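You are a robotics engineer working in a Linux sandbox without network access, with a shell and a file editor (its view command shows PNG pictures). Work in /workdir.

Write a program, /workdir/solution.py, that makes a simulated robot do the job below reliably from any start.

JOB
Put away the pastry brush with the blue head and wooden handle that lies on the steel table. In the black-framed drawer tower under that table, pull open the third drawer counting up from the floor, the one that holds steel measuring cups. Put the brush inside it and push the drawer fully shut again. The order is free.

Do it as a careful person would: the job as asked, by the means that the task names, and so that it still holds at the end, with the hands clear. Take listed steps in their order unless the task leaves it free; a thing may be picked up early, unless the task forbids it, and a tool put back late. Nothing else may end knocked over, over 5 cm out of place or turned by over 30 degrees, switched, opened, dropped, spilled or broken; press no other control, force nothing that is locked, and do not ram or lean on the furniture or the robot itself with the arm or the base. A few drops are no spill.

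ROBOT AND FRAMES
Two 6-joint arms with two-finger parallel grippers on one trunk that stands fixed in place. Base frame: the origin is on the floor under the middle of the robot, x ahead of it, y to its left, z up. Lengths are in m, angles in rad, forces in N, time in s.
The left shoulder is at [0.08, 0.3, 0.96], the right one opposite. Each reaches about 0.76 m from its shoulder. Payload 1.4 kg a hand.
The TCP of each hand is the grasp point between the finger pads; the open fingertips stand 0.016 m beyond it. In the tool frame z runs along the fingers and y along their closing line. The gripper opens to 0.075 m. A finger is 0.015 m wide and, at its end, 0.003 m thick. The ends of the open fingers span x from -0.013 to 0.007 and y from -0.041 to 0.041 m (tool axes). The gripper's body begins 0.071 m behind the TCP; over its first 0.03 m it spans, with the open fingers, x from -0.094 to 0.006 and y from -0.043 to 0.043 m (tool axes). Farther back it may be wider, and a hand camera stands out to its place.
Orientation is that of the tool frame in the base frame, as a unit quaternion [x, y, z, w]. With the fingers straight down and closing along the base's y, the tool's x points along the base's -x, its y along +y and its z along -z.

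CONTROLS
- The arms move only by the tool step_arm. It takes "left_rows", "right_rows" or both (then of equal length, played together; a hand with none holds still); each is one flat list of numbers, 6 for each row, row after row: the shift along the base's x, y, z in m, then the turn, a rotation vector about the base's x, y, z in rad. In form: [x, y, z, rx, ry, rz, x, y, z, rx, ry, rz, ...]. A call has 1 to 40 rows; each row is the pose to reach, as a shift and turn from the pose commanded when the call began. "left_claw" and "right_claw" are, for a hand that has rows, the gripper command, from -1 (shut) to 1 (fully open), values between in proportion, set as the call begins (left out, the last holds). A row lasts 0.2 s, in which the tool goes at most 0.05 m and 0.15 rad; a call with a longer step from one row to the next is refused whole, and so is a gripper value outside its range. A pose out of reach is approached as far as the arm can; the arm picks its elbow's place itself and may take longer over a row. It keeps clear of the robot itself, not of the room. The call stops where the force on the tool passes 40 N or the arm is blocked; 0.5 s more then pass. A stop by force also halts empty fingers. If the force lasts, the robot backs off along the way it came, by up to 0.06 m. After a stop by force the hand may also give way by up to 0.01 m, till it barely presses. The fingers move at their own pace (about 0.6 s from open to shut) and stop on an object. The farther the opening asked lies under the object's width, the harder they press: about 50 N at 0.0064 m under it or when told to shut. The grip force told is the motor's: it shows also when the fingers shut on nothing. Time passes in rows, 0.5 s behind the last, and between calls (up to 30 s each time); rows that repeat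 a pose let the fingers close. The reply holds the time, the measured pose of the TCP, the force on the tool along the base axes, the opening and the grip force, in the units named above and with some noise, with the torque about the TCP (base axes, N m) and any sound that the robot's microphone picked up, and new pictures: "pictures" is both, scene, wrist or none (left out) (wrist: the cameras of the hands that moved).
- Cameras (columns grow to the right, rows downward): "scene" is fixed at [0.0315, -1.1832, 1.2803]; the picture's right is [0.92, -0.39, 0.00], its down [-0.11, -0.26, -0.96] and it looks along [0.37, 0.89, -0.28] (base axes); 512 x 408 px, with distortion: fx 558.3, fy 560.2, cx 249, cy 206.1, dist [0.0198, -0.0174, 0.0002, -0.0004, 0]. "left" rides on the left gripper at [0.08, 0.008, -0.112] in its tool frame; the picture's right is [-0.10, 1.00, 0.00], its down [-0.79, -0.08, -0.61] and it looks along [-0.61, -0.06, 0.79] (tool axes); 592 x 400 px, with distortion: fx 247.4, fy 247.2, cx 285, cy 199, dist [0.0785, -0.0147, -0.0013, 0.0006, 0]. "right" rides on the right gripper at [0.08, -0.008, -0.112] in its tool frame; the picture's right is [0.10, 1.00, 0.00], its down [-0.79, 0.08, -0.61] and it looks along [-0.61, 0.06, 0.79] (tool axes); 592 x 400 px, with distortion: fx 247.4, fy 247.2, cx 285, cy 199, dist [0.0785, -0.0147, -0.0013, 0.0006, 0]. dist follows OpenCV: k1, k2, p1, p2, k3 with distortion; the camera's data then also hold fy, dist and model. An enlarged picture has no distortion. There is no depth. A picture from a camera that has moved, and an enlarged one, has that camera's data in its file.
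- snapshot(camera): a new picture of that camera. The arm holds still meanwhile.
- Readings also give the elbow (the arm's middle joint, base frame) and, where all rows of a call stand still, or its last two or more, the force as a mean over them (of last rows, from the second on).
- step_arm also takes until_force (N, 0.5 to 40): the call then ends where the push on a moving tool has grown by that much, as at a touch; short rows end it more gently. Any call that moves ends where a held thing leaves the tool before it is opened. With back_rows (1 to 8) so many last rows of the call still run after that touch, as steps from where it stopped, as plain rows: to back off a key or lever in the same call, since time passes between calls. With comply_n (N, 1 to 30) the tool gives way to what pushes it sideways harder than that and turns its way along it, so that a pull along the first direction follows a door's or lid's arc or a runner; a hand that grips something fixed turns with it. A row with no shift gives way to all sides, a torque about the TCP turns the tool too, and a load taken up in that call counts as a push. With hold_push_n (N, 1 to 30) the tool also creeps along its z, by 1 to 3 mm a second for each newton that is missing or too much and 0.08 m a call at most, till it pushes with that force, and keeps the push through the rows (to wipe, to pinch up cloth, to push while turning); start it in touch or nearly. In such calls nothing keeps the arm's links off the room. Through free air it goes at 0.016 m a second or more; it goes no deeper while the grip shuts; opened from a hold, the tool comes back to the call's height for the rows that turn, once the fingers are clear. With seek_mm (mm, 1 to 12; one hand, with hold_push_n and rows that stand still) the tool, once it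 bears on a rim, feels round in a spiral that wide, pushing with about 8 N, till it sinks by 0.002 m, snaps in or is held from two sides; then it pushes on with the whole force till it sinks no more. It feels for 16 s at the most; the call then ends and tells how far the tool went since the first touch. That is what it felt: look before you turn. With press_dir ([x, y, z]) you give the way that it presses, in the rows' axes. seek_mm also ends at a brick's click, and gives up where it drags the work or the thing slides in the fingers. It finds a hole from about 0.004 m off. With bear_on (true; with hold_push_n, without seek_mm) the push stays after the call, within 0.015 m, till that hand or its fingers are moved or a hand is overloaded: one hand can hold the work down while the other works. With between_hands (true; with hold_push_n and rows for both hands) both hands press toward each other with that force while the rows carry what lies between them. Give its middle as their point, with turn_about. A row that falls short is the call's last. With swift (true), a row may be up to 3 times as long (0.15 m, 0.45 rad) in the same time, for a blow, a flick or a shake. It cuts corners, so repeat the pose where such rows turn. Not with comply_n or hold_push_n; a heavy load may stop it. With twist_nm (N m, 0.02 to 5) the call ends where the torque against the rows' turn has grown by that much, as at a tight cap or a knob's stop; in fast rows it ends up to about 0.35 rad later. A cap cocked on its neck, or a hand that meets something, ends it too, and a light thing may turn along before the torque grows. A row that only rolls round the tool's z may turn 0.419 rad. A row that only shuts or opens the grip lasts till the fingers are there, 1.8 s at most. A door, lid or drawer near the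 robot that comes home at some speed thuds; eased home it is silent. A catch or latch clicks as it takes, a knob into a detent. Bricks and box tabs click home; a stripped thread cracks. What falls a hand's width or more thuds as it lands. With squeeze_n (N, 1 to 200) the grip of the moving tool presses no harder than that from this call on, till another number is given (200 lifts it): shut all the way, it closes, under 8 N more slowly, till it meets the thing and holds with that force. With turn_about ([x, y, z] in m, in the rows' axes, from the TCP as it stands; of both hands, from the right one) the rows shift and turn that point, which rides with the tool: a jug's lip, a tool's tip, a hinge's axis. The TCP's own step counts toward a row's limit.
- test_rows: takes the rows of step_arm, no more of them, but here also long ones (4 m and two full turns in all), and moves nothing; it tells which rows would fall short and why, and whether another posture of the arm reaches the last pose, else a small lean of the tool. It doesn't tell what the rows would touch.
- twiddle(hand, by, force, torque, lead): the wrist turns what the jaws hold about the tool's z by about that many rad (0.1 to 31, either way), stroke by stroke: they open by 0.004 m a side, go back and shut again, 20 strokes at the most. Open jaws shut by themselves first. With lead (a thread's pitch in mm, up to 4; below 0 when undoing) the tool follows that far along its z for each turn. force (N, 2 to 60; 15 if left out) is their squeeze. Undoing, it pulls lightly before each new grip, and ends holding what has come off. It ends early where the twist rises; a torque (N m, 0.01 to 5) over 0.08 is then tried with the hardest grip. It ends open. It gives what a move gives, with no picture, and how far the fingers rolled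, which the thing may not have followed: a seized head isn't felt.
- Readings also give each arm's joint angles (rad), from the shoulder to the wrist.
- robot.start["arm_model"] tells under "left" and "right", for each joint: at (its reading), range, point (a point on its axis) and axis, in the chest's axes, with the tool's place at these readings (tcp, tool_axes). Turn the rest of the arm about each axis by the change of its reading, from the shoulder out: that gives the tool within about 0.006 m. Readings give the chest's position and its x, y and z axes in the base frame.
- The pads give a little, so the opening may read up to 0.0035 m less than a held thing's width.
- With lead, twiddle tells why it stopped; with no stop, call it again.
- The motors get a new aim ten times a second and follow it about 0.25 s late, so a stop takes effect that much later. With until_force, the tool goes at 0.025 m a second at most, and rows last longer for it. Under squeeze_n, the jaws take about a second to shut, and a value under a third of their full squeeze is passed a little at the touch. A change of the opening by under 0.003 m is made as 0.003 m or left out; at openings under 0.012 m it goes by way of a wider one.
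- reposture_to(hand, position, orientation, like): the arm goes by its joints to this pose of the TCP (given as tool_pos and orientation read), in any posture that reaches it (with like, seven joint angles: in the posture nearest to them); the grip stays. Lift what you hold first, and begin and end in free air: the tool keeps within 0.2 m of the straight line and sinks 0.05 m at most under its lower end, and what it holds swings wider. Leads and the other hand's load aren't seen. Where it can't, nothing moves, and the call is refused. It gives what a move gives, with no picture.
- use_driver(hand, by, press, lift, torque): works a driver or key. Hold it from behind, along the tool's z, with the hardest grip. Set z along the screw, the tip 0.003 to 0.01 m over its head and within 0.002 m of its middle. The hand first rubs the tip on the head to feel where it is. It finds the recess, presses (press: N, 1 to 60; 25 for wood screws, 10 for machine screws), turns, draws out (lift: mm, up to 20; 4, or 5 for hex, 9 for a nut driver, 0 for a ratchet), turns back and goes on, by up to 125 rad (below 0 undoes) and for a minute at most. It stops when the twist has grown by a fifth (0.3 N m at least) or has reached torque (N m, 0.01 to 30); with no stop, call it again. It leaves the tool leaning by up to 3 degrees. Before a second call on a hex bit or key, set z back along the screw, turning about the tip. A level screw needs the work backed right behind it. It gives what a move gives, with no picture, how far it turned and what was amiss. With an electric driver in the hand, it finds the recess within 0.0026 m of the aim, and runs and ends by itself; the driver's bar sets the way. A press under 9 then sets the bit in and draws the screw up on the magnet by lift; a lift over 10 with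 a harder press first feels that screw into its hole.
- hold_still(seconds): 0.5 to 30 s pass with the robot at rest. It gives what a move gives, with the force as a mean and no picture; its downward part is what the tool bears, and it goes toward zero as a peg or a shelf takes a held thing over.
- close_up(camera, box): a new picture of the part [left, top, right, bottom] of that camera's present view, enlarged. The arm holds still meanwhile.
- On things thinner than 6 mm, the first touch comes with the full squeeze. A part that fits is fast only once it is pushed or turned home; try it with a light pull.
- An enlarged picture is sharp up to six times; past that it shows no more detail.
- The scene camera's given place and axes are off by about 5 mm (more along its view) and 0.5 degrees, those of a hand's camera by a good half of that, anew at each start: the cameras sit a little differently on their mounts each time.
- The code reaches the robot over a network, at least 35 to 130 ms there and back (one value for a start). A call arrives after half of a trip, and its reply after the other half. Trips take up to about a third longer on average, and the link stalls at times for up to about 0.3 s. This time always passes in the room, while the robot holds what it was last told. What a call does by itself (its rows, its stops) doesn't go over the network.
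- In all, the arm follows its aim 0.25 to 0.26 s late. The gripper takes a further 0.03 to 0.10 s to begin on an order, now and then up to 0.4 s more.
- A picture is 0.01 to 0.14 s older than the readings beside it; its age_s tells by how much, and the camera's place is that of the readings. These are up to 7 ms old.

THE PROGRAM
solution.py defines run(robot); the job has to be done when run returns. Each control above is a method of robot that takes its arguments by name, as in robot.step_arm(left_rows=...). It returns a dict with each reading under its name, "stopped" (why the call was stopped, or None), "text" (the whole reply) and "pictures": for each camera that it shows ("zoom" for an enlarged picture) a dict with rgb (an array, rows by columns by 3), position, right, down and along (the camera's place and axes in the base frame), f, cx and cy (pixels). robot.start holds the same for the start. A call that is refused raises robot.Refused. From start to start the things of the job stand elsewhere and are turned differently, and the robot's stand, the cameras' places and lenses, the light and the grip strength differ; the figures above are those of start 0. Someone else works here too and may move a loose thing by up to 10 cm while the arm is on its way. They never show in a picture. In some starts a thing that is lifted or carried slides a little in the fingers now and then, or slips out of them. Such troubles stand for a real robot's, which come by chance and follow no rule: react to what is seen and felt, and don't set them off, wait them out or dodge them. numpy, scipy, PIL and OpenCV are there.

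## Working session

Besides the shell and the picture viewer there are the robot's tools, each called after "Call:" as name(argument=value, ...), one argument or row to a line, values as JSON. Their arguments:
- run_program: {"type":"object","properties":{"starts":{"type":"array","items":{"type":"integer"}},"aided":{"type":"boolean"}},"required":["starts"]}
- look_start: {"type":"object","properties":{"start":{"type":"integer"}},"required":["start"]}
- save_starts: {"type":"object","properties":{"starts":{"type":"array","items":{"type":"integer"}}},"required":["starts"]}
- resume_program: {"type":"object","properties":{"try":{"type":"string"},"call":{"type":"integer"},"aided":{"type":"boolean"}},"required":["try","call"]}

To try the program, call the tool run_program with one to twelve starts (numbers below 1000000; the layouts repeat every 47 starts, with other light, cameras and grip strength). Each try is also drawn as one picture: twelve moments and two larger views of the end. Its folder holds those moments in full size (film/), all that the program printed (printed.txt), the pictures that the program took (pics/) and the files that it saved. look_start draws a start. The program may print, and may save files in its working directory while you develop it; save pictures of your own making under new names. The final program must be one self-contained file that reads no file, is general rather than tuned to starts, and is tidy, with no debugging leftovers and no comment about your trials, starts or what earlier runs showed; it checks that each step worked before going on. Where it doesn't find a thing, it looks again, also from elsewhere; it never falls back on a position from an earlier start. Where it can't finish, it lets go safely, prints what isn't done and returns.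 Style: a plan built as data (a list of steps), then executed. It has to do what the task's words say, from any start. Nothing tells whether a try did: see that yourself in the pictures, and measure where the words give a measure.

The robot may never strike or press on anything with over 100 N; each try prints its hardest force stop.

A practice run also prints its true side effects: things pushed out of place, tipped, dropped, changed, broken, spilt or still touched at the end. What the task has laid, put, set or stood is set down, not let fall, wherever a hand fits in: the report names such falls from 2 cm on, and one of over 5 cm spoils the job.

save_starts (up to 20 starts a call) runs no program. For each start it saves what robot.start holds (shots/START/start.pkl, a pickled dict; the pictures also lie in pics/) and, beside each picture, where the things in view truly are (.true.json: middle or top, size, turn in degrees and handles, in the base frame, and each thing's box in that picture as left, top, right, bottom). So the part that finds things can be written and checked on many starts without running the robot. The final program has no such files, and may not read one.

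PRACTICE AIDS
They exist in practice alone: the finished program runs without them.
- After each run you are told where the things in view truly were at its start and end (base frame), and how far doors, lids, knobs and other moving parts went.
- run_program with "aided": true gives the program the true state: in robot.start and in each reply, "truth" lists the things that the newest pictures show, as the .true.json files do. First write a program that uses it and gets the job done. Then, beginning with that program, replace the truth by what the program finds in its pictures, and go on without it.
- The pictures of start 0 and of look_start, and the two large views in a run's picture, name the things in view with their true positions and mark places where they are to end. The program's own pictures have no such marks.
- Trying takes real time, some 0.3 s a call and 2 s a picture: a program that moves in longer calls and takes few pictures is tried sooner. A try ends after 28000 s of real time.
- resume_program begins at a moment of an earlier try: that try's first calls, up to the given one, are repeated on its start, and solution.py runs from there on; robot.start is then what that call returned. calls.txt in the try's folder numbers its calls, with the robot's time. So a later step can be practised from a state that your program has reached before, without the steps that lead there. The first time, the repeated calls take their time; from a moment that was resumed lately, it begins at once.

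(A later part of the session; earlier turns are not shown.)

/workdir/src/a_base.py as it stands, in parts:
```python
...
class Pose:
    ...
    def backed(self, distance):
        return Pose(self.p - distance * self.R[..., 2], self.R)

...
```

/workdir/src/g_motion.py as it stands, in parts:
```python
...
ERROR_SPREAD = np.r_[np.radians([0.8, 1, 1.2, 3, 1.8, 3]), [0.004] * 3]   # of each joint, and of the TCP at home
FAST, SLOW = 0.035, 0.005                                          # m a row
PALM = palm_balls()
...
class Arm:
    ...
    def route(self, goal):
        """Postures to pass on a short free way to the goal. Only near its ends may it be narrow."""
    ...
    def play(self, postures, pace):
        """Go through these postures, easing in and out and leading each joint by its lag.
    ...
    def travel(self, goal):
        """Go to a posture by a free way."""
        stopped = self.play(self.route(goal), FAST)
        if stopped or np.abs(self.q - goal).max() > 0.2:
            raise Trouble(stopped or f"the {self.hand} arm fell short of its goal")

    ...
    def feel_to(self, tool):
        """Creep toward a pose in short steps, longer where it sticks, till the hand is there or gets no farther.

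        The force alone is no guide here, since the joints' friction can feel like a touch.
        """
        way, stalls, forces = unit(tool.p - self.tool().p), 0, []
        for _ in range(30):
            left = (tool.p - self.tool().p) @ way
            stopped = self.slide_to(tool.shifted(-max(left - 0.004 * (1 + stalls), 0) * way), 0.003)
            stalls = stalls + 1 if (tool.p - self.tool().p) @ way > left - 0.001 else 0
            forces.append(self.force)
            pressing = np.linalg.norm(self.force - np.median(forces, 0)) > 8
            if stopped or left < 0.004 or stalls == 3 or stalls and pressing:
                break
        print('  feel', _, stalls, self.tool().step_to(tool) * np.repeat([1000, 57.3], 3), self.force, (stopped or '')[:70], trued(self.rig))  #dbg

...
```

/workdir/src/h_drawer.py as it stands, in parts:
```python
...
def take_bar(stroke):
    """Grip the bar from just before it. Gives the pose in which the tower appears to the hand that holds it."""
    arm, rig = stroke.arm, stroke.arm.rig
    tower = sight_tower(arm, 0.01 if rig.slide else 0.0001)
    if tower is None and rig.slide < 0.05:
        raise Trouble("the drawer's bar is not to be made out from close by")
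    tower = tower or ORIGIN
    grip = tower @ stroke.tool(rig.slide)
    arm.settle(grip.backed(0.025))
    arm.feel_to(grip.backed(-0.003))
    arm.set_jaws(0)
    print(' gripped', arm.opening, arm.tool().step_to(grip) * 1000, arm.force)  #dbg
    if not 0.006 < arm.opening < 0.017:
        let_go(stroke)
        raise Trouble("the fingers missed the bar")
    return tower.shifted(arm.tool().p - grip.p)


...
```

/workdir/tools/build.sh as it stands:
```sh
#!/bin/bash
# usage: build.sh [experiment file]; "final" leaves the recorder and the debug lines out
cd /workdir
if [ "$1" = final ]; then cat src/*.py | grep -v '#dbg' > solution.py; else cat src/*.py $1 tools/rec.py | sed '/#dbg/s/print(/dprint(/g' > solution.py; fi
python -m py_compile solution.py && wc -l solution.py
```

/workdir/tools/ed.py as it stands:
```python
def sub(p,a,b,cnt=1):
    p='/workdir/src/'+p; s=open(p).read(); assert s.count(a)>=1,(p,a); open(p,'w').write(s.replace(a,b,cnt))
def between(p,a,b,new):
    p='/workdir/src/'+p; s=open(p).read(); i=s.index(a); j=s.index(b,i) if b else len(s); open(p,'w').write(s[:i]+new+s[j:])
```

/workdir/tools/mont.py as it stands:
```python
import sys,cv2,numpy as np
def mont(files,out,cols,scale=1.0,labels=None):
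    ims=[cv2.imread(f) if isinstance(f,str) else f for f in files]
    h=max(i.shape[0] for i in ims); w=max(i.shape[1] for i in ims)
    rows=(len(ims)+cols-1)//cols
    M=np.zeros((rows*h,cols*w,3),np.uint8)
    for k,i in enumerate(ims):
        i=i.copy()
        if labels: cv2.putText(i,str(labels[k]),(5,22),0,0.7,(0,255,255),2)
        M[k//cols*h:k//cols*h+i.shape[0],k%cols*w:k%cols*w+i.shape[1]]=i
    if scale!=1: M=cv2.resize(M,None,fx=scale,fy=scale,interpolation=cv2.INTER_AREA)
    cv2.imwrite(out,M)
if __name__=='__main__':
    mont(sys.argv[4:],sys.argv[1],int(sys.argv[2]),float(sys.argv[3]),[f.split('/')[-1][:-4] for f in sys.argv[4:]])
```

```bash
cd /workdir; cat src/j_fetch.py src/k_place.py src/l_plan.py; cat tools/rec.py
```

```text
# ---------------------------------------------------------------- getting hold of the brush

TABLE_AREA = np.array([[TABLE_FRONT - 0.05, TABLE_RIGHT - 0.1], [0.45, 0.3]])
TIP_RISE = 0.002          # the fingertips meet the table this far above the fitted brush's underside
LOOK_RISE = 0.085


def sight_brush(arm):
    """Look for the brush on the table from where the hand is. Gives whether it was seen."""
    pose = search_brush(arm.look(), arm.tool(), TABLE_TOP, TABLE_AREA, arm.rig.brush)
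    note(arm, 'brush', pose)  #dbg
    if pose is not None:
        arm.rig.brush = pose
    return pose is not None


def find_brush(rig):
    """Look over the table from one place after another till the brush is seen."""
    x, y = grid(np.linspace(-0.12, 0.24, 8), np.linspace(-0.31, 0.04, 8))
    points = np.c_[x, y, 0 * x + TABLE_TOP]
    for arm in rig.nearest_first(points):
        for _ in arm.survey(points, [0.35, 0.42, 0.5], 4, lambda p, eye: unit(eye - p)[:, 2] < 0.35, 0.6):
            if sight_brush(arm):
                return
    raise Trouble("the brush is not to be seen on the table")


def leave_brush(arm):
    """Let go, rise and look where the brush lies now."""
    if arm.grip is not None:
        arm.grip = None
        arm.set_jaws(arm.opening + 0.02)
    low = arm.tool()
    arm.slide_to(arm.raised(low, 0.025), 0.008)
    arm.slide_to(arm.raised(low, LOOK_RISE), 0.015)
    if not sight_brush(arm):
        find_brush(arm.rig)


def hover(arm, grip, opening):
    """Bring the fingers close over their place at the brush. Gives whether the brush still lies as planned."""
    rig, planned = arm.rig, arm.rig.brush
    rig.call_on(arm)
    arm.set_jaws(opening)
    arm.travel(arm.posture(arm.raised(planned @ grip, LOOK_RISE)))
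    if not sight_brush(arm):
        find_brush(rig)
        return False
    change = planned.step_to(rig.brush)
    reachable = reach_gap(arm, (rig.brush @ grip).shifted([TIP_RISE * EZ]))[0] > 0
    if np.linalg.norm(change[:2]) > 0.03 or abs(change[5]) > 0.2 or not reachable:
        return False
    arm.settle(arm.raised(rig.brush @ grip, 0.032))
    pose, count, share = fit_brush(arm.look(), arm.tool(), rig.brush, [0.006, 0.006, 0.004, 0.012, 0.012, 0.05])
    note(arm, 'close', pose, count=count, share=share)  #dbg
    print('  close', count, round(share, 2), brush_match(arm.view, arm.tool(), rig.brush), rig.brush.step_to(pose) * np.repeat([1000, 57.3], 3))  #dbg
    if count > 14 and share > 0.5:
        rig.brush = pose
    elif brush_match(arm.view, arm.tool(), rig.brush) < 0.05:
        leave_brush(arm)
        return False
    return True


def touch_down(arm, tool):
    """Lower the fingertips till they just rest. Gives how far above the table they came to lie."""
    tool = tool.shifted(TIP_RISE * EZ)
    arm.settle(arm.raised(tool, 0.016))
    arm.slide_to(tool.shifted(-0.004 * EZ))
    print('  touch', arm.tool().step_to(tool) * np.repeat([1000, 57.3], 3), arm.force, 'elbow', arm.q[2])  #dbg
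    return arm.tool().p[2] - tool.p[2]


def pinch(arm, pinches, k):
    """Pinch the brush where it lies. Gives whether the fingers hold it."""
    grip, opening = pinches.tools[k], pinches.opening[k]
    print(f' pinch {arm.hand} station {pinches.station[k]} pitch/skew/tilt', np.degrees([pinches.pitch[k], pinches.skew[k], pinches.tilt[k]]))  #dbg
    if not hover(arm, grip, opening):
        return False
    if touch_down(arm, arm.rig.brush @ grip) < 0.007:
        arm.set_jaws(0)
        print('  closed', arm.opening, pinches.width[k])  #dbg
        if 0.6 * pinches.width[k] < arm.opening < opening - 0.008:
            squared = Pose(pinches.station[k] * EX)
            squared = squared @ Pose(np.zeros(3), euler("Z", -pinches.skew[k])) @ squared.inverse()
            arm.grip = squared @ arm.rig.brush.inverse() @ arm.tool()
            arm.rig.taken_at = arm.tool()
            return True
        arm.set_jaws(opening)
    leave_brush(arm)
    return False


def carrying_merit(arm, brushes):
    """For each pose of the brush and each carrying grip, how well it can be both taken and laid down."""
    room = arm.rig.room[arm.hand]
    good = np.flatnonzero(room >= max(r.max() for r in arm.rig.room.values()) - 0.005)
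    merits = np.full((len(brushes.p), len(room)), -1.0)
    if len(good):
        gaps = reach_gap(arm, brushes[:, None] @ CARRYING.tools[good])
        merits[:, good] = np.where(gaps > 0.008, room[good] + 0.3 * np.minimum(gaps, 0.03) + 0.02, gaps - 0.008)
    return merits


def shift_brush(arm, head_first):
    """Move the pinched brush low over the table to its edge, where a carrying grip can take it."""
    rig, start = arm.rig, arm.tool()
    x, y, heading = grid([TABLE_FRONT - 0.012, TABLE_FRONT + 0.015], np.arange(-0.26, 0.07, 0.03),
                         np.radians(np.arange(-50, 61, 10)))
    near_ends = flat_pose(x, y, rig.brush.p[2], heading)
    goals = near_ends @ Pose(0.09 * EX, euler("Z", np.pi * head_first))
    tools = goals @ arm.grip
    tools = tools.shifted(np.outer(start.p[2] - tools.p[:, 2], EZ))
    merits = np.max([carrying_merit(a, goals).max(1) + 0.003 * (a is arm) for a in rig.arms], 0)
    merits -= 0.02 * np.linalg.norm(tools.p - start.p, axis=1)
    merits[goals.p[:, 0] < TABLE_FRONT + 0.045] = -np.inf
    least = min(0.01, arm.body_gap(arm.q, rig.obstacles()) - 0.004)
    for k in np.argsort(-merits)[:np.isfinite(merits).sum()]:
        way = pose_line(start, tools[k])
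        if (reach_gap(arm, way).min() > least
                and box_distance(carried(way[3:], arm.hand_balls()), room_boxes()).min() > 0.012):
            print('  shift to', goals[k].p, np.degrees(goals[k].yaw), merits[k])  #dbg
            arm.glide(arm.raised(start, 0.01))
            arm.glide(arm.raised(tools[k], 0.01), 0.012)
            arm.glide(tools[k])
            break
    leave_brush(arm)


def plan_shift(rig):
    """The best pinch for moving the brush on the table: its merit, the arm and its number."""
    gaps = np.array([reach_gap(arm, rig.brush @ SHIFTING.tools) for arm in rig.arms])
    merits = (1 + 10 * np.minimum(gaps, 0.02) - 0.8 * np.abs(SHIFTING.skew) - 1.5 * np.abs(SHIFTING.tilt)
              - 12 * np.maximum(np.abs(SHIFTING.station) - 0.08, 0))
    merits[gaps < 0.004] = -np.inf
    i, k = np.unravel_index(np.argmax(merits), merits.shape)
    return merits[i, k], rig.arms[i], k


def plan_rake(arm):
    """How best to draw the brush nearer with shut fingers: hooked behind it or, where that is too far, on top of it.

    Gives the merit, the arm, the tool's pose in the brush's frame and the pull.
    """
    brush = arm.rig.brush
    on_top, station, swerve, pitch, roll = grid(
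        [0, 1], [-0.078, -0.06, -0.03, 0, 0.03, 0.06, 0.078], np.radians(range(-30, 31, 10)),
        np.radians(np.r_[20:32:2, 32:60:3]), np.radians(range(-90, 91, 15)))
    met = brush.place(np.outer(station, EX))
    away = met - arm.base()
    heading = np.arctan2(away[:, 1], away[:, 0]) + swerve
    way = np.c_[np.cos(heading), np.sin(heading), 0 * heading]
    across = np.abs(np.sin(heading - brush.yaw))
    beyond = (brush_half_width(station) + 0.012 - 0.006 * across) / np.maximum(across, 0.3) + 0.004
    tips = met + np.where(on_top[:, None], 0.008 * EZ, beyond[:, None] * way)
    tools = tips_at(tips, euler("ZYZ", heading, np.pi / 2 + pitch, roll), 0)
    slope = pitch - 0.31 * np.abs(np.sin(roll))
    follows = 1 / (1 + (across * station / 0.07) ** 2)   # how far the brush's middle comes along
    margins = [(met[:, 0] - 0.025 - TABLE_FRONT, way[:, 0]), (brush.p[0] - 0.05 - TABLE_FRONT, way[:, 0] * follows),
               (met[:, 1] - 0.04 - TABLE_RIGHT, way[:, 1]), (brush.p[1] - 0.04 - TABLE_RIGHT, way[:, 1] * follows),
               (0.06 - met[:, 1], -way[:, 1])]
    pull = np.minimum(np.min([margin / np.maximum(speed, 0.05) for margin, speed in margins], 0), 0.09)
    gaps = reach_gap(arm, tools)
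    merit = (np.where(on_top, -0.1, np.minimum(slope, 0.5) * across) + 1.2 * np.abs(station) + 2 * pull
             + np.interp(gaps, [0.003, 0.008, 0.02], [-0.06, 0.02, 0.06]) + 0.7 - np.linalg.norm(away, axis=1))
    merit[(gaps < 0.003) | (pull < 0.03) | (on_top == 0) & ((across < 0.5) | (slope < 0.17))] = -np.inf
    best = np.argmax(merit)
    print(f' rake? {arm.hand} merit {merit[best]:.2f} top {on_top[best]} station {station[best]} pull {pull[best]:.3f} gap {gaps[best]:.3f} across {across[best]:.2f} swerve/pitch/roll', np.degrees([swerve[best], pitch[best], roll[best]]))  #dbg
    return merit[best], arm, brush.inverse() @ tools[best], -pull[best] * way[best]


def rake_brush(arm, grip, pull):
    if hover(arm, grip, 0.002):
        tool = arm.rig.brush @ grip
        height = touch_down(arm, tool)
        tool = tool.shifted((TIP_RISE + max(height - 0.008, -0.002)) * EZ)
        arm.play(arm.posture(pose_line(tool, tool.shifted(pull)))[1:], 0.008)
        print('  raked', arm.tool().step_to(tool.shifted(pull)) * 1000, arm.force)  #dbg
        leave_brush(arm)


def bring_nearer(rig, failures):
    """Shift or rake the brush toward the table's edge. Gives whether that could be begun as planned."""
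    shift_merit, arm, k = plan_shift(rig)
    rake_merit, *rake = max(map(plan_rake, rig.arms), key=lambda plan: plan[0])
    print(' shift merit', shift_merit)  #dbg
    if max(shift_merit, rake_merit) == -np.inf:
        raise Trouble("the brush lies out of reach")
    if rake_merit > shift_merit - 0.15 * failures:
        rake_brush(*rake)
    elif pinch(arm, SHIFTING, k):
        shift_brush(arm, SHIFTING.station[k] > 0)
    else:
        return False
    return True


def put_back(rig):
    """If a hand still holds the brush, lay it down on the table where it was taken."""
    for arm in rig.arms:
        if arm.grip is not None:
            if arm.tool().p[2] > rig.taken_at.p[2] + 0.02 or arm.tool().p[2] < TABLE_UNDER:
                arm.travel(arm.posture(arm.raised(rig.taken_at, 0.06)))
                arm.slide_to(rig.taken_at)
            leave_brush(arm)


def pick_up_brush(rig):
    """Take the brush with a grip that can lay it down in the drawer, bringing it nearer first where needed."""
    find_brush(rig)
    failures = 0
    for _ in range(14):
        print('brush', rig.brush.p, np.degrees(rig.brush.yaw), truthb(rig))  #dbg
        merits = np.array([carrying_merit(arm, rig.brush[None])[0] for arm in rig.arms])
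        i, k = np.unravel_index(np.argmax(merits), merits.shape)
        try:
            if merits[i, k] <= 0:
                failures = 0 if bring_nearer(rig, failures) else failures + 1
            elif pinch(rig.arms[i], CARRYING, k):
                rig.arms[i].glide(rig.arms[i].raised(rig.taken_at, 0.06), 0.008)
                return
        except Slip as slip:
            print("The brush slipped out of the fingers; looking for it again.")
            slip.arm.set_jaws(0.04)
            leave_brush(slip.arm)
    raise Trouble("the fingers got no good hold of the brush")


# ---------------------------------------------------------------- laying it in the drawer

def inspect_drawer(rig):
    """See that the drawer is open and holds the cups, and work out how much room each grip has beside them."""
    for view, tool in look_into_drawer(rig):
        if rig.slide < OPEN_ENOUGH:
            raise Trouble(f"the drawer is only {rig.slide:.2f} m out")
        cups = find_cups(view, tool, rig.slide)
        if len(cups) < 2:
            continue
        rig.cups = np.vstack(cups)
        print('cups', (rig.cups + [rig.slide, 0, 0])[::7].ravel())  #dbg
        rig.spots = drawer_spots(rig)
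        if len(rig.spots):
            for arm in rig.arms:
                rig.room[arm.hand] = np.array([best_placing(arm, CARRYING.tools[k], width, 6)[0]
                                               for k, width in enumerate(CARRYING.width)])
            print({h: np.round(r * 1000).astype(int).tolist() for h, r in rig.room.items()})  #dbg
            return
    raise Trouble("no measuring cups with room beside them are to be seen")


def brush_slid(arm):
    """See in the last picture how the brush sits between the fingers. Gives whether that has clearly changed.

    Each pivot and sag would lay the wooden handle over another stretch of the gap between the fingers.
    """
    view = arm.view
    gap = view.project(np.linspace([0.09, 0, 0.06], [-0.12, 0, 0.03], 300), ORIGIN)
    wood = np.cumsum(np.clip(10 * view.sample(view.tint, gap) - 1.5, -1, 1) * np.gradient(gap[:, 1]))
    pivot, sag = grid(np.radians(np.arange(-30, 31)), np.arange(-4, 13) / 1000)
    grips = Pose(arm.grip.p + np.outer(sag, EZ), euler("Y", pivot) @ arm.grip.R)
    rows = view.project(grips.inverse().place(HANDLE_CORNERS), ORIGIN)[..., 1]
    change = 20 * np.abs(pivot) + 400 * np.abs(sag)
    scores = np.interp(rows.max(1), gap[:, 1], wood) - np.interp(rows.min(1), gap[:, 1], wood) - change
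    best = np.argmax(scores)
    slid = scores[best] > max(scores[np.argmin(change)], 0) + 9
    print('  grip', slid, round(scores[best]), round(scores[np.argmin(change)]), np.degrees(pivot[best]), sag[best], arm.opening, truthb(arm.rig))  #dbg
    if slid:
        arm.grip = grips[best]
    note(arm, 'held', arm.tool() @ arm.grip.inverse())  #dbg
    return slid


def lay_brush(rig):
    arm = next(arm for arm in rig.arms if arm.grip is not None)
    for _ in range(4):
        room, tool, up = best_placing(arm, arm.grip, arm.opening, 24)
        print('place', round(room, 4), (tool @ arm.grip.inverse()).p + [rig.slide, 0, 0], Rotation.from_matrix((tool @ arm.grip.inverse()).R).as_euler('ZYX', True), up)  #dbg
        if room < 0:
            raise Trouble("there is no room for the hand as it holds the brush")
        arm.travel(arm.posture(tool.shifted(DESCENT[-1] * up)))
        tower = sight_tower(arm, cups=rig.cups)
        if not brush_slid(arm) and tower is not None:
            break
    tool = tool if tower is None else tower @ tool
    arm.settle(tool.shifted(DESCENT[-1] * up))
    try:
        arm.glide(tool.shifted(0.07 * up), 0.008)
        arm.settle(tool.shifted(0.06 * up))
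        arm.glide(tool.shifted(-0.002 * up))
        print('  down', arm.tool().step_to(tool) * np.repeat([1000, 57.3], 3), arm.force, arm.opening)  #dbg
        arm.look(); note(arm, 'down', arm.tool() @ arm.grip.inverse(), plan=(tool.p, tool.R)); print('   ', truthb(rig))  #dbg
        if arm.tool().p[2] > tool.p[2] + 0.015:
            raise Trouble("the hand came to rest above the drawer's floor")
        arm.grip, rig.set_down = None, True
        arm.set_jaws(arm.opening + RELEASE_GAP)
    finally:
        arm.slide_to(tool.shifted((DESCENT[-1] + 0.01) * up), 0.012)


def check_brush(rig):
    """See that the brush lies in the drawer, low enough for it to shut."""
    for view, tool in look_into_drawer(rig):
        area = np.array([[-rig.slide, -FRONT_HALF], [0.05, FRONT_HALF]])
        for level in (DRAWER_FLOOR, (DRAWER_FLOOR + CUP_TOP) / 2, CUP_TOP):
            pose = search_brush(view, tool, level, area)
            if pose is not None:
                print('  inside', level, pose.p + [rig.slide, 0, 0], np.degrees(pose.yaw), truthb(rig))  #dbg
                rig.stowed = True
                return
    raise Trouble("the brush is not to be seen in the drawer")


# ---------------------------------------------------------------- the job

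def clear_hands(rig):
    rig.call_on(None)


Step = namedtuple("Step", "name action after_trouble")

PLAN = [
    Step("find the drawer tower", find_tower, find_tower),
    Step("pull the third drawer open", open_drawer, find_tower),
    Step("find room beside the measuring cups", inspect_drawer, open_drawer),
    Step("pick up the brush", pick_up_brush, check_brush),
    Step("lay the brush in the drawer", lay_brush, check_brush),
    Step("see that the brush lies inside", check_brush, inspect_drawer),
    Step("push the drawer shut", shut_drawer, shut_drawer),
    Step("take the hands away", clear_hands, clear_hands),
]
MOST_TROUBLES = 8


def attempt(rig, name, action):
    """Carry out one step. Gives whether it worked."""
    print('==', name, len(rig.robot.log))  #dbg
    try:
        action(rig)
    except (Trouble, rig.robot.Refused) as trouble:
        print(f"Could not {name}: {trouble}.")
        return False
    return True


def give_up(rig):
    """Leave things safe, and tell what is not done."""
    attempt(rig, "put the brush back on the table", put_back)
    if rig.slide > SHUT_ENOUGH:
        attempt(rig, "push the drawer shut", shut_drawer)
    hands_clear = attempt(rig, "take the hands away", clear_hands)
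    for done, lack in ((rig.stowed, "the brush is not in the drawer"),
                       (rig.slide <= SHUT_ENOUGH, "the drawer is not shut"), (hands_clear, "the hands are not clear")):
        if not done:
            print(f"Not done: {lack}.")


def run(robot):
    rig = Rig(robot)
    actions = [step.action for step in PLAN]
    at, troubles = 0, 0
    while at < len(PLAN):
        step = PLAN[at]
        if attempt(rig, step.name, step.action):
            at += 1
            continue
        troubles += 1
        if troubles == MOST_TROUBLES:
            return give_up(rig)
        at = actions.index(step.after_trouble)
    print("The brush is in the third drawer, and the drawer is shut.")
    if not rig.set_down:
        print("Not done as asked: the brush fell into the drawer and was not set down.")


# ---- practice recorder (not part of the final program)
import pickle as _pickle
class _Recorder:
    def __init__(s, robot):
        s._r = robot; s.start = robot.start; s.Refused = robot.Refused; s.log = [('start', {}, robot.start)]; s.notes = []
    def __getattr__(s, name):
        f = getattr(s._r, name)
        def call(**k):
            o = f(**k); s.log.append((name, k, o)); return o
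        return call
def note(arm, tag, pose, **k):
    r = arm.rig.robot; t = arm.tool()
    r.notes.append(dict(i=len(r.log) - 1, tag=tag, hand=arm.hand, tool=(t.p, t.R), tower=(arm.rig.tower.p, arm.rig.tower.R), off=arm.offsets.copy(), drift=arm.drift.copy(), slide=arm.rig.slide, pose=None if pose is None else (pose.p, pose.R), **k))
def truthb(rig):
    b = [t for o in rig.robot.log for t in o[2].get('truth', []) if t['name'] == 'pastry brush' and not (abs(t['centre'][2] - 0.656) < 0.0011 and t['tilt'] == 0)]
    if not b: return ''
    b = b[-1]; return 'true', (rig.tower.inverse() @ Pose(b['centre'])).p, round(b['yaw'] - np.degrees(rig.tower.yaw)), b['tilt']
def trued(rig):
    return [t['now'] for t in rig.robot.log[-1][2].get('truth', []) if t['name'] == 'third tower drawer']
_run = run
def run(robot):
    np.set_printoptions(precision=4, suppress=True, linewidth=170)
    r = _Recorder(robot)
    try: _run(r)
    finally:
        _pickle.dump(r.log, open('log.pkl', 'wb')); _pickle.dump(r.notes, open('notes.pkl', 'wb'))
_print = print
def dprint(*a):
    with open('dbg.txt', 'a') as f: _print(*a, file=f)
def print(*a):
    dprint(*a); _print(*a)
```

```bash
cd /workdir; cp -r src old/src_028; cat > tools/e1.py <<'EOF'
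from ed import *
sub('g_motion.py', "pressing = np.linalg.norm(self.force - np.median(forces, 0)) > 8", "pressing = (np.median(forces, 0) - self.force) @ self.rig.tower.R @ way > 7")
sub('g_motion.py', "FAST, SLOW = 0.035, 0.005                                          # m a row", "FAST, LADEN, SLOW = 0.035, 0.02, 0.005                             # m a row")
sub('g_motion.py', "stopped = self.play(self.route(goal), FAST)", "stopped = self.play(self.route(goal), FAST if self.grip is None else LADEN)")
sub('h_drawer.py', "arm.feel_to(grip.backed(-0.003))", "arm.feel_to(grip.backed(-0.002))")
EOF
cd tools && python e1.py && ./build.sh; ls ../runs | tail -5
```

```text
1685 solution.py
028_start141
028_start144
028_start145
028_start146
029_start129
```

Call:
run_program(
  starts=[126,141,107,142,143,147,148,149,150,151,152,153],
  aided=true,
)

```text
start 126: the program ran to its end; ended at 298 s after 122 calls; force stops 0; side effects: none; picture: runs/030_start126/film.png
truly, at the start (base frame, m): third tower drawer middle [0.85, 0.086, 0.541], slid to 0.0 (shut 0.0, open 0.27); pastry brush middle [0.597, -0.053, 0.906], turned 120.0 degrees; small tray middle [0.68, 0.354, 0.912], turned -93.0 degrees; mug middle [0.74, 0.295, 0.948], turned -90.0 degrees; glass jar middle [0.7, -0.38, 0.58], turned -90.0 degrees
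truly, at the end (base frame, m): third tower drawer middle [0.85, 0.086, 0.541], slid to -0.0 (shut 0.0, open 0.27); pastry brush middle [0.822, 0.08, 0.524], turned -171.0 degrees; small tray middle [0.68, 0.354, 0.912], turned -93.0 degrees; mug middle [0.74, 0.295, 0.948], turned -90.0 degrees; glass jar middle [0.7, -0.38, 0.58], turned -90.0 degrees
truly, parts that move: third tower drawer slides from 0 (shut) to 270 (open) mm: 0 at the start, 0 to 263.9 on the way, -0 at the end; top tower drawer slides from 0 (shut) to 270 (open) mm: 0 at the start, 0 to 0 on the way, 0 at the end; fourth tower drawer slides from 0 (shut) to 270 (open) mm: 0 at the start, 0 to 0 on the way, 0 at the end; second tower drawer slides from 0 (shut) to 270 (open) mm: 0 at the start, 0 to 0 on the way, 0 at the end
The brush is in the third drawer, and the drawer is shut.

start 141: the program ran to its end; ended at 221 s after 81 calls; force stops 0; side effects: none; picture: runs/030_start141/film.png
truly, at the start (base frame, m): third tower drawer middle [0.8, 0.086, 0.541], slid to 0.0 (shut 0.0, open 0.27); pastry brush middle [0.577, -0.137, 0.906], turned 14.0 degrees; small tray middle [0.681, 0.435, 0.912], turned -93.0 degrees; mug middle [0.741, 0.376, 0.948], turned -90.0 degrees; glass jar middle [0.65, -0.38, 0.58], turned -90.0 degrees
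truly, at the end (base frame, m): third tower drawer middle [0.8, 0.086, 0.541], slid to -0.0 (shut 0.0, open 0.27); small tray middle [0.681, 0.435, 0.912], turned -93.0 degrees; mug middle [0.741, 0.376, 0.948], turned -90.0 degrees; glass jar middle [0.65, -0.38, 0.58], turned -90.0 degrees
truly, parts that move: third tower drawer slides from 0 (shut) to 270 (open) mm: 0 at the start, 0 to 266.7 on the way, -0 at the end; fourth tower drawer slides from 0 (shut) to 270 (open) mm: 0 at the start, 0 to 0 on the way, 0 at the end; top tower drawer slides from 0 (shut) to 270 (open) mm: 0 at the start, 0 to 0 on the way, 0 at the end; second tower drawer slides from 0 (shut) to 270 (open) mm: 0 at the start, 0 to 0 on the way, 0 at the end
The brush is in the third drawer, and the drawer is shut.

start 107: the program ran to its end; ended at 226 s after 85 calls; force stops 0; side effects: none; picture: runs/030_start107/film.png
truly, at the start (base frame, m): third tower drawer middle [0.85, 0.086, 0.541], slid to 0.0 (shut 0.0, open 0.27); pastry brush middle [0.682, -0.192, 0.906], turned -25.0 degrees; glass jar middle [0.7, -0.38, 0.58], turned -90.0 degrees
truly, at the end (base frame, m): third tower drawer middle [0.85, 0.086, 0.541], slid to -0.0 (shut 0.0, open 0.27); glass jar middle [0.7, -0.38, 0.58], turned -90.0 degrees
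truly, parts that move: third tower drawer slides from 0 (shut) to 270 (open) mm: 0 at the start, 0 to 267.6 on the way, -0 at the end; top tower drawer slides from 0 (shut) to 270 (open) mm: 0 at the start, 0 to 0 on the way, 0 at the end; fourth tower drawer slides from 0 (shut) to 270 (open) mm: 0 at the start, 0 to 0 on the way, 0 at the end; second tower drawer slides from 0 (shut) to 270 (open) mm: 0 at the start, 0 to 0 on the way, 0 at the end
The brush is in the third drawer, and the drawer is shut.

start 142: the program ran to its end; ended at 233 s after 86 calls; force stops 0; side effects: none; picture: runs/030_start142/film.png
truly, at the start (base frame, m): third tower drawer middle [0.85, 0.036, 0.541], slid to 0.0 (shut 0.0, open 0.27); pastry brush middle [0.649, -0.201, 0.906], turned -23.0 degrees; small tray middle [0.68, 0.301, 0.912], turned -93.0 degrees; mug middle [0.74, 0.242, 0.948], turned -90.0 degrees
truly, at the end (base frame, m): third tower drawer middle [0.85, 0.036, 0.541], slid to -0.0 (shut 0.0, open 0.27); small tray middle [0.68, 0.301, 0.912], turned -93.0 degrees; mug middle [0.74, 0.242, 0.948], turned -90.0 degrees
truly, parts that move: third tower drawer slides from 0 (shut) to 270 (open) mm: 0 at the start, 0 to 269.5 on the way, -0 at the end; top tower drawer slides from 0 (shut) to 270 (open) mm: 0 at the start, 0 to 0 on the way, 0 at the end; fourth tower drawer slides from 0 (shut) to 270 (open) mm: 0 at the start, 0 to 0 on the way, 0 at the end; second tower drawer slides from 0 (shut) to 270 (open) mm: 0 at the start, 0 to 0 on the way, 0 at the end
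The brush is in the third drawer, and the drawer is shut.

start 143: the program ran to its end; ended at 241 s after 96 calls; force stops 0; side effects: none; picture: runs/030_start143/film.png
truly, at the start (base frame, m): third tower drawer middle [0.8, -0.014, 0.541], slid to 0.0 (shut 0.0, open 0.27); pastry brush middle [0.699, -0.191, 0.906], turned 15.0 degrees; small tray middle [0.73, 0.335, 0.912], turned -93.0 degrees; mug middle [0.79, 0.276, 0.948], turned -90.0 degrees; glass jar middle [0.65, -0.48, 0.58], turned -90.0 degrees
truly, at the end (base frame, m): third tower drawer middle [0.8, -0.014, 0.541], slid to -0.0 (shut 0.0, open 0.27); small tray middle [0.73, 0.335, 0.912], turned -93.0 degrees; mug middle [0.79, 0.276, 0.948], turned -90.0 degrees; glass jar middle [0.65, -0.48, 0.58], turned -90.0 degrees
truly, parts that move: third tower drawer slides from 0 (shut) to 270 (open) mm: 0 at the start, 0 to 263.9 on the way, -0 at the end; fourth tower drawer slides from 0 (shut) to 270 (open) mm: 0 at the start, 0 to 0 on the way, 0 at the end; top tower drawer slides from 0 (shut) to 270 (open) mm: 0 at the start, 0 to 0 on the way, 0 at the end; second tower drawer slides from 0 (shut) to 270 (open) mm: 0 at the start, 0 to 0 on the way, 0 at the end
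The brush is in the third drawer, and the drawer is shut.

start 147: the program ran to its end; ended at 395 s after 147 calls; force stops 1, the hardest at 40 N; side effects: cup pan was pushed out of place; picture: runs/030_start147/film.png
truly, at the start (base frame, m): third tower drawer middle [0.8, 0.036, 0.541], slid to 0.0 (shut 0.0, open 0.27); pastry brush middle [0.575, -0.174, 0.906], turned -101.0 degrees; small tray middle [0.63, 0.331, 0.912], turned -93.0 degrees; mug middle [0.69, 0.272, 0.948], turned -90.0 degrees; glass jar middle [0.65, -0.43, 0.58], turned -90.0 degrees
truly, at the end (base frame, m): third tower drawer middle [0.8, 0.036, 0.541], slid to -0.0 (shut 0.0, open 0.27); pastry brush middle [0.761, 0.022, 0.524], turned -177.0 degrees; small tray middle [0.66, 0.22, 0.912], turned -67.0 degrees; mug middle [0.761, 0.187, 0.948], turned -42.0 degrees; glass jar middle [0.65, -0.43, 0.58], turned -90.0 degrees
truly, parts that move: third tower drawer slides from 0 (shut) to 270 (open) mm: 0 at the start, 0 to 265.7 on the way, -0 at the end; top tower drawer slides from 0 (shut) to 270 (open) mm: 0 at the start, 0 to 0 on the way, 0 at the end; fourth tower drawer slides from 0 (shut) to 270 (open) mm: 0 at the start, 0 to 0 on the way, 0 at the end; second tower drawer slides from 0 (shut) to 270 (open) mm: 0 at the start, 0 to 0 on the way, 0 at the end
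Could not see that the brush lies inside: stopped in row 9 (left hand): the force on the tool passed its limit at 40 N (the readings are from after the stop); the commanded pose is now the measured one.
Could not pick up the brush: the brush is not to be seen on the table.
The brush is in the third drawer, and the drawer is shut.

start 148: the program ran to its end; ended at 307 s after 126 calls; force stops 0; side effects: none; picture: runs/030_start148/film.png
truly, at the start (base frame, m): third tower drawer middle [0.8, 0.086, 0.541], slid to 0.0 (shut 0.0, open 0.27); pastry brush middle [0.736, 0.021, 0.906], turned 111.0 degrees; glass jar middle [0.65, -0.38, 0.58], turned -90.0 degrees; small tray middle [0.811, 0.435, 0.912], turned -93.0 degrees
truly, at the end (base frame, m): third tower drawer middle [0.8, 0.086, 0.541], slid to -0.0 (shut 0.0, open 0.27); pastry brush middle [0.768, 0.067, 0.524], turned 176.0 degrees; glass jar middle [0.65, -0.38, 0.58], turned -90.0 degrees; small tray middle [0.811, 0.435, 0.912], turned -93.0 degrees
truly, parts that move: third tower drawer slides from 0 (shut) to 270 (open) mm: 0 at the start, 0 to 265.7 on the way, -0 at the end; fourth tower drawer slides from 0 (shut) to 270 (open) mm: 0 at the start, 0 to 0 on the way, 0 at the end; top tower drawer slides from 0 (shut) to 270 (open) mm: 0 at the start, 0 to 0 on the way, 0 at the end; second tower drawer slides from 0 (shut) to 270 (open) mm: 0 at the start, 0 to 0 on the way, 0 at the end
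The brush is in the third drawer, and the drawer is shut.

start 149: the program ran to its end; ended at 244 s after 87 calls; force stops 0; side effects: none; picture: runs/030_start149/film.png
truly, at the start (base frame, m): third tower drawer middle [0.85, 0.036, 0.541], slid to 0.0 (shut 0.0, open 0.27); pastry brush middle [0.677, -0.162, 0.906], turned -169.0 degrees; small tray middle [0.68, 0.315, 0.912], turned -93.0 degrees; mug middle [0.74, 0.256, 0.948], turned -90.0 degrees
truly, at the end (base frame, m): third tower drawer middle [0.85, 0.036, 0.541], slid to -0.0 (shut 0.0, open 0.27); pastry brush middle [0.811, 0.021, 0.524], turned -175.0 degrees; small tray middle [0.68, 0.315, 0.912], turned -93.0 degrees; mug middle [0.74, 0.256, 0.948], turned -90.0 degrees
truly, parts that move: third tower drawer slides from 0 (shut) to 270 (open) mm: 0 at the start, 0 to 260.4 on the way, -0 at the end; top tower drawer slides from 0 (shut) to 270 (open) mm: 0 at the start, 0 to 0 on the way, 0 at the end; fourth tower drawer slides from 0 (shut) to 270 (open) mm: 0 at the start, 0 to 0 on the way, 0 at the end; second tower drawer slides from 0 (shut) to 270 (open) mm: 0 at the start, 0 to 0 on the way, 0 at the end
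The brush is in the third drawer, and the drawer is shut.

start 150: the program ran to its end; ended at 358 s after 127 calls; force stops 0; side effects: none; picture: runs/030_start150/film.png
truly, at the start (base frame, m): third tower drawer middle [0.85, 0.036, 0.541], slid to 0.0 (shut 0.0, open 0.27); pastry brush middle [0.65, -0.108, 0.906], turned -125.0 degrees; small tray middle [0.734, 0.385, 0.912], turned -93.0 degrees; mug middle [0.794, 0.326, 0.948], turned -90.0 degrees
truly, at the end (base frame, m): third tower drawer middle [0.85, 0.036, 0.541], slid to -0.0 (shut 0.0, open 0.27); pastry brush middle [0.804, 0.019, 0.524], turned -177.0 degrees; small tray middle [0.734, 0.385, 0.912], turned -93.0 degrees; mug middle [0.794, 0.326, 0.948], turned -90.0 degrees
truly, parts that move: third tower drawer slides from 0 (shut) to 270 (open) mm: 0 at the start, 0 to 266.6 on the way, -0 at the end; top tower drawer slides from 0 (shut) to 270 (open) mm: 0 at the start, 0 to 0 on the way, 0 at the end; fourth tower drawer slides from 0 (shut) to 270 (open) mm: 0 at the start, 0 to 0 on the way, 0 at the end; second tower drawer slides from 0 (shut) to 270 (open) mm: 0 at the start, 0 to 0 on the way, 0 at the end
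Could not lay the brush in the drawer: the brush slipped out of the fingers.
Could not see that the brush lies inside: the brush is not to be seen in the drawer.
The brush is in the third drawer, and the drawer is shut.

start 151: the program ran to its end; ended at 247 s after 90 calls; force stops 0; side effects: none; picture: runs/030_start151/film.png
truly, at the start (base frame, m): third tower drawer middle [0.85, 0.036, 0.541], slid to 0.0 (shut 0.0, open 0.27); pastry brush middle [0.668, -0.154, 0.906], turned 29.0 degrees; small tray middle [0.759, 0.385, 0.912], turned -93.0 degrees; mug middle [0.819, 0.326, 0.948], turned -90.0 degrees
truly, at the end (base frame, m): third tower drawer middle [0.85, 0.036, 0.541], slid to -0.0 (shut 0.0, open 0.27); small tray middle [0.759, 0.385, 0.912], turned -93.0 degrees; mug middle [0.819, 0.326, 0.948], turned -90.0 degrees
truly, parts that move: third tower drawer slides from 0 (shut) to 270 (open) mm: 0 at the start, 0 to 266.7 on the way, -0 at the end; top tower drawer slides from 0 (shut) to 270 (open) mm: 0 at the start, 0 to 0 on the way, 0 at the end; fourth tower drawer slides from 0 (shut) to 270 (open) mm: 0 at the start, 0 to 0 on the way, 0 at the end; second tower drawer slides from 0 (shut) to 270 (open) mm: 0 at the start, 0 to 0 on the way, 0 at the end
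The brush is in the third drawer, and the drawer is shut.

start 152: the program ran to its end; ended at 236 s after 87 calls; force stops 0; side effects: none; picture: runs/030_start152/film.png
truly, at the start (base frame, m): third tower drawer middle [0.8, 0.036, 0.541], slid to 0.0 (shut 0.0, open 0.27); pastry brush middle [0.588, -0.089, 0.906], turned 133.0 degrees; small tray middle [0.79, 0.385, 0.912], turned -93.0 degrees; glass jar middle [0.65, -0.43, 0.58], turned -90.0 degrees
truly, at the end (base frame, m): third tower drawer middle [0.8, 0.036, 0.541], slid to -0.0 (shut 0.0, open 0.27); pastry brush middle [0.763, 0.025, 0.524], turned -177.0 degrees; small tray middle [0.79, 0.385, 0.912], turned -93.0 degrees; glass jar middle [0.65, -0.43, 0.58], turned -90.0 degrees
truly, parts that move: third tower drawer slides from 0 (shut) to 270 (open) mm: 0 at the start, 0 to 264 on the way, -0 at the end; top tower drawer slides from 0 (shut) to 270 (open) mm: 0 at the start, 0 to 0 on the way, 0 at the end; fourth tower drawer slides from 0 (shut) to 270 (open) mm: 0 at the start, 0 to 0 on the way, 0 at the end; second tower drawer slides from 0 (shut) to 270 (open) mm: 0 at the start, 0 to 0 on the way, 0 at the end
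The brush is in the third drawer, and the drawer is shut.

start 153: the program ran to its end; ended at 235 s after 89 calls; force stops 0; side effects: none; picture: runs/030_start153/film.png
truly, at the start (base frame, m): third tower drawer middle [0.8, 0.136, 0.541], slid to 0.0 (shut 0.0, open 0.27); pastry brush middle [0.652, 0.09, 0.906], turned 180.0 degrees; small tray middle [0.684, 0.485, 0.912], turned -93.0 degrees; mug middle [0.744, 0.426, 0.948], turned -90.0 degrees; glass jar middle [0.65, -0.33, 0.58], turned -90.0 degrees
truly, at the end (base frame, m): third tower drawer middle [0.8, 0.136, 0.541], slid to -0.0 (shut 0.0, open 0.27); pastry brush middle [0.768, 0.117, 0.524], turned -179.0 degrees; small tray middle [0.684, 0.485, 0.912], turned -93.0 degrees; mug middle [0.744, 0.426, 0.948], turned -90.0 degrees; glass jar middle [0.65, -0.33, 0.58], turned -90.0 degrees
truly, parts that move: third tower drawer slides from 0 (shut) to 270 (open) mm: 0 at the start, 0 to 268.4 on the way, -0 at the end; fourth tower drawer slides from 0 (shut) to 270 (open) mm: 0 at the start, 0 to 0 on the way, 0 at the end; top tower drawer slides from 0 (shut) to 270 (open) mm: 0 at the start, 0 to 0 on the way, 0 at the end; second tower drawer slides from 0 (shut) to 270 (open) mm: 0 at the start, 0 to 0 on the way, 0 at the end
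The brush is in the third drawer, and the drawer is shut.
```

View /workdir/runs/030_start147/film.png

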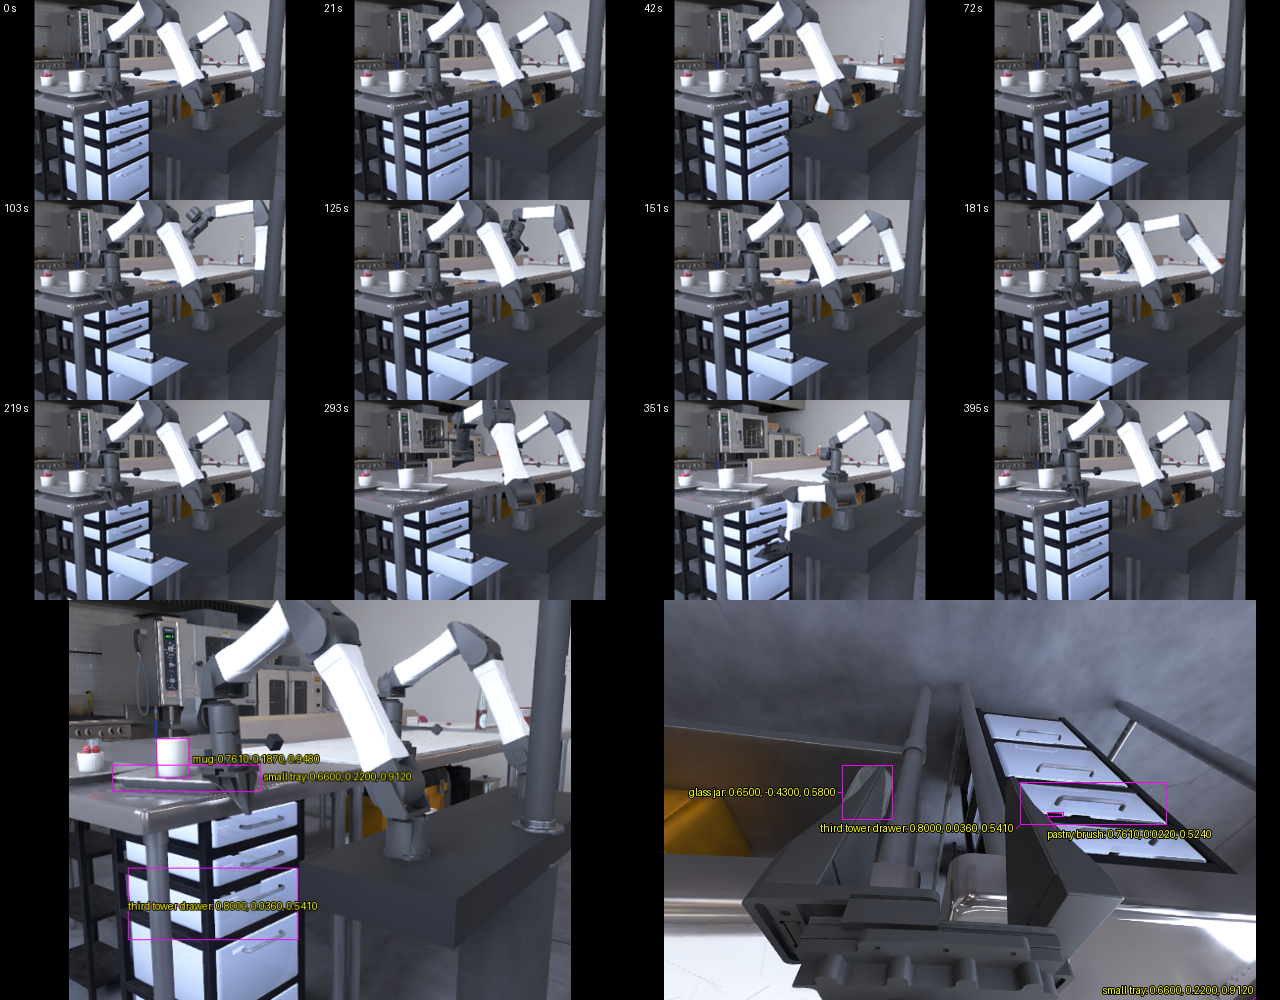

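```bash
cd /workdir; cut -c1-220 runs/030_start147/dbg.txt; cat tools/calls.py; cat tools/dev.py
```

```text
== find the drawer tower 1
  sight left 1 201 0.96 0.0 [ 5.1723  2.7275 -1.0114  1.3539  0.5023 -0.5301]
  sight left 1 161 0.86 0.0 [-3.8872  4.3917 -1.7308  0.1115  0.4696 -1.355 ]
  sight right 1 201 0.9 0.0 [-0.3734 -1.5141  1.0486 -1.2338 -0.7009  0.1385]
  sight right 1 158 0.87 0.0 [ 2.241  -6.1026 -4.1642 -0.7958  0.5196  1.0281]
== pull the third drawer open 12
stroke right [-0.024 -0.05   0.59 ] 1 4.5 [35. 70.] 0.031
  sight right 1 130 0.85 0.0 [ -0.2401 -15.4082  -2.2637   0.6803  -0.573    1.    ]
  feel 6 1 [ 4.6095  1.3509 -3.1403  1.109  -0.0698  0.7377] [-12.5  -6.2   9.5]  [-0.0]
 gripped 0.0097 [ 2.9304  0.9224 -0.6126  9.919  -5.6247  9.4677] [-12.2  -6.2  10.2]
 pulled 0.2671482269187752 0.0097 [ 2.4  0.2 -4.6]
== find room beside the measuring cups 27
  sight left 1 60 0.82 0.2641 [ 6.2702  2.7046 -1.5382 -0.0249 -0.5698  0.072 ]
cups [ 0.1076  0.054   0.038   0.126  -0.077   0.038 ]
{'left': [11, 12, 13, 12, 10, 11, 13, 10, 8, 7, 8, 7, 5, 9, 10, 10], 'right': [10, 13, 11, 13, 11, 12, 12, 10, 9, 9, 8, 5, 7, 9, 10, 10]}
== pick up the brush 31
brush [-0.0424 -0.2151  0.9003] -100.49986799142481 ('true', array([-0.0467, -0.213 ,  0.906 ]), -101, 0)
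 pinch right station 0.078 pitch/skew/tilt [55.  0.  0.]
  close 8 0.11 0.0 [ 1.7573  2.8988  5.4756  0.2578 -0.0418 -0.4314]
brush [ 0.0276 -0.1952  0.894 ] -102.83862051488124 ('true', array([ 0.0204, -0.1963,  0.906 ]), -102, 0)
 rake? left merit 0.66 top 0 station -0.078 pull 0.090 gap 0.012 across 1.00 swerve/pitch/roll [ 20.  38. -90.]
 rake? right merit 0.95 top 0 station 0.078 pull 0.090 gap 0.029 across 1.00 swerve/pitch/roll [-20.  44.  45.]
 shift merit 0.7660225003791218
  close 37 1.0 0.38985139157943627 [-0.3203 -3.4301 -1.5095 -0.658  -0.2559  0.5285]
  touch [-0.3175  0.0465  1.622  -0.1207  0.3174  0.149 ] [-4.5  0.1  1.3] elbow 1.358364121670007
  raked [-2.1876  0.0852 -1.885  -1.7317  6.8616  0.7511] [ 4.7 -0.4  0.3]
brush [ 0.0528 -0.2348  0.8978] -172.60010229503646 ('true', array([ 0.0463, -0.2274,  0.906 ]), -172, 0)
 pinch right station 0.078 pitch/skew/tilt [55.  0.  0.]
  close 72 1.0 0.4249734467762248 [-4.1125 -0.5515  2.3607  0.0193  0.6957 -0.0797]
  touch [ 0.8243  0.3803  3.0747 -0.1918  0.0363  0.1276] [-0.2  0.1  2.1] elbow 1.2194099600478765
  closed 0.0348 0.036
== lay the brush in the drawer 75
place 0.0108 [ 0.1401 -0.0122  0.5318] [-177.0489   -8.3198   -1.6458] [-0.0921 -0.0097  1.    ]
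  sight right 1 72 0.85 0.2641 [ 3.3936  3.8368 -4.4495 -0.4544 -0.1947  0.0335]
  grip False 31 31 -1.0 0.001 0.0347 ('true', array([-0.134 , -0.0156,  0.654 ]), -177, 8)
  down [0.2446 0.1056 1.7909 0.2115 0.0061 0.1831] [-3.7 -3.4  3.6] 0.0347
    ('true', array([-0.123 , -0.0156,  0.537 ]), -177, 8)
== see that the brush lies inside 87
Could not see that the brush lies inside: stopped in row 9 (left hand): the force on the tool passed its limit at 40 N (the readings are from after the stop); the commanded pose is now the measured one.
== find room beside the measuring cups 90
  sight left 1 62 0.86 0.2637 [ 2.6456  2.7988 -1.7292 -0.0285 -0.6203  0.2256]
cups [ 0.106   0.0543  0.038   0.124  -0.077   0.038 ]
{'left': [11, 12, 13, 13, 11, 12, 12, 10, 8, 7, 7, 4, 5, 7, 6, 10], 'right': [11, 12, 13, 13, 11, 11, 12, 10, 7, 6, 7, 7, 5, 9, 11, 12]}
== pick up the brush 93
Could not pick up the brush: the brush is not to be seen on the table.
== see that the brush lies inside 113
  sight left 1 78 0.93 0.2652 [-1.064  -3.0152 -0.233   0.1443 -0.6143  0.2326]
  inside 0.518 [ 0.1402 -0.0145  0.517 ] -177.27756073946296 ('true', array([-0.1242, -0.0149,  0.524 ]), -177, 0)
== push the drawer shut 116
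stroke left [0.    0.115 0.59 ] 0 0.0 [20. 70.] 0.035
  feel 23 3 [40.2393 -5.2394 11.211  -1.1254 -2.6522 -0.4023] [-10.6   2.5   6.7]  [-0.0]
  sight left 1 148 0.83 0.0013 [ 0.4521 -2.0866 -1.1051 -0.0565  0.0828  0.3233]
== take the hands away 147
The brush is in the third drawer, and the drawer is shut.
from dev import *
r,lo,hi=sys.argv[1],int(sys.argv[2]),int(sys.argv[3]); L=load(r)
for i in range(lo,min(hi+1,len(L))):
    n,k,o=L[i]; h='left' if 'left_rows' in k else 'right'; rows=np.array(k.get(h+'_rows',[0]*6)).reshape(-1,6)
    print(i,h[0],'t%.1f'%o['t'],len(rows),'last',np.round(rows[-1]*1000).astype(int),{a:b for a,b in k.items() if 'rows' not in a},'pos',np.array(o[h+'_tool_pos']),'q',np.array(o[h+'_joint angles'])[MOVING_JOINTS],'F',o[h+'_ft_force'],'w',o[h+'_gripper_width'],o[h+'_grip_force'],(o['stopped'] or '')[:60], o.get('sound',''))
import sys,glob,pickle,json,time
sys.path.insert(0,'/workdir/tools')
for f in sorted(glob.glob('/workdir/src/*.py')): exec(compile(open(f).read(),f,'exec'),globals())
def note(*a,**k): pass
def truthb(r): return ''
np.set_printoptions(precision=3,suppress=True,linewidth=170)
from aik import truth
from mont import mont
def shot(s): return pickle.load(open(f'/workdir/shots/{s}/start.pkl','rb'))
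def load(run): return pickle.load(open(f'/workdir/runs/{run}/log.pkl','rb'))
def rd(o,h): return Pose(o[h+'_tool_pos'],Rotation.from_quat(o[h+'_orientation']).as_matrix())
def mkview(o,h,**k): return View(o['pictures'][h],rd(o,h),o[h+'_gripper_width'],**k)
def true_tower(s):
    d=truth(s%47)['third tower drawer']; n=-unit(np.array(d['axis'])); H=np.array(d['handles'][0])+0.024*n
    return flat_pose(H[0],H[1],0,np.arctan2(n[1],n[0]))
def draw(view,pts,tool,im=None,col=(0,0,255)):
    if im is None: im=view.rgb[...,::-1].copy()
    for u in view.project(pts,tool):
        if np.abs(u).max()<2000: cv2.circle(im,(int(u[0]*16),int(u[1]*16)),14,col,-1,cv2.LINE_AA,4)
    return im
class Fake:
    def __init__(s,start): s.start=start
def notes(run): return pickle.load(open(f'/workdir/runs/{run}/notes.pkl','rb'))
def calibrated(run,upto=None):
    """replays the tower sightings of a run"""
    L=load(run); rig=Rig(Fake(L[0][2]))
    for a in rig.arms:
        f=search_tower(a.view)
        if f: rig.sighted(a,f[0])
    for n in notes(run):
        if n['tag']=='tower':
            a=at(rig,L,n['i'],n['hand']); f=fit_tower(a.view,a.tool(),0,[0.015]*3+[0.04]*3+[1e-4],(14,10,8,6,4,3,2))
            if f[3]>0.6: rig.sighted(a,f[0])
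    return rig,L
def at(rig,L,i,hand):
    a=[a for a in rig.arms if a.hand==hand][0]; a.read(L[i][2]); a.view=View(L[i][2]['pictures'][hand],a.reading,a.opening); return a
def true_brush(s):
    b=truth(s%47)['pastry brush']; return true_tower(s).inverse()@flat_pose(*b['centre'][:2],0.9,np.radians(b['yaw']))
def trued(r): return ''
```

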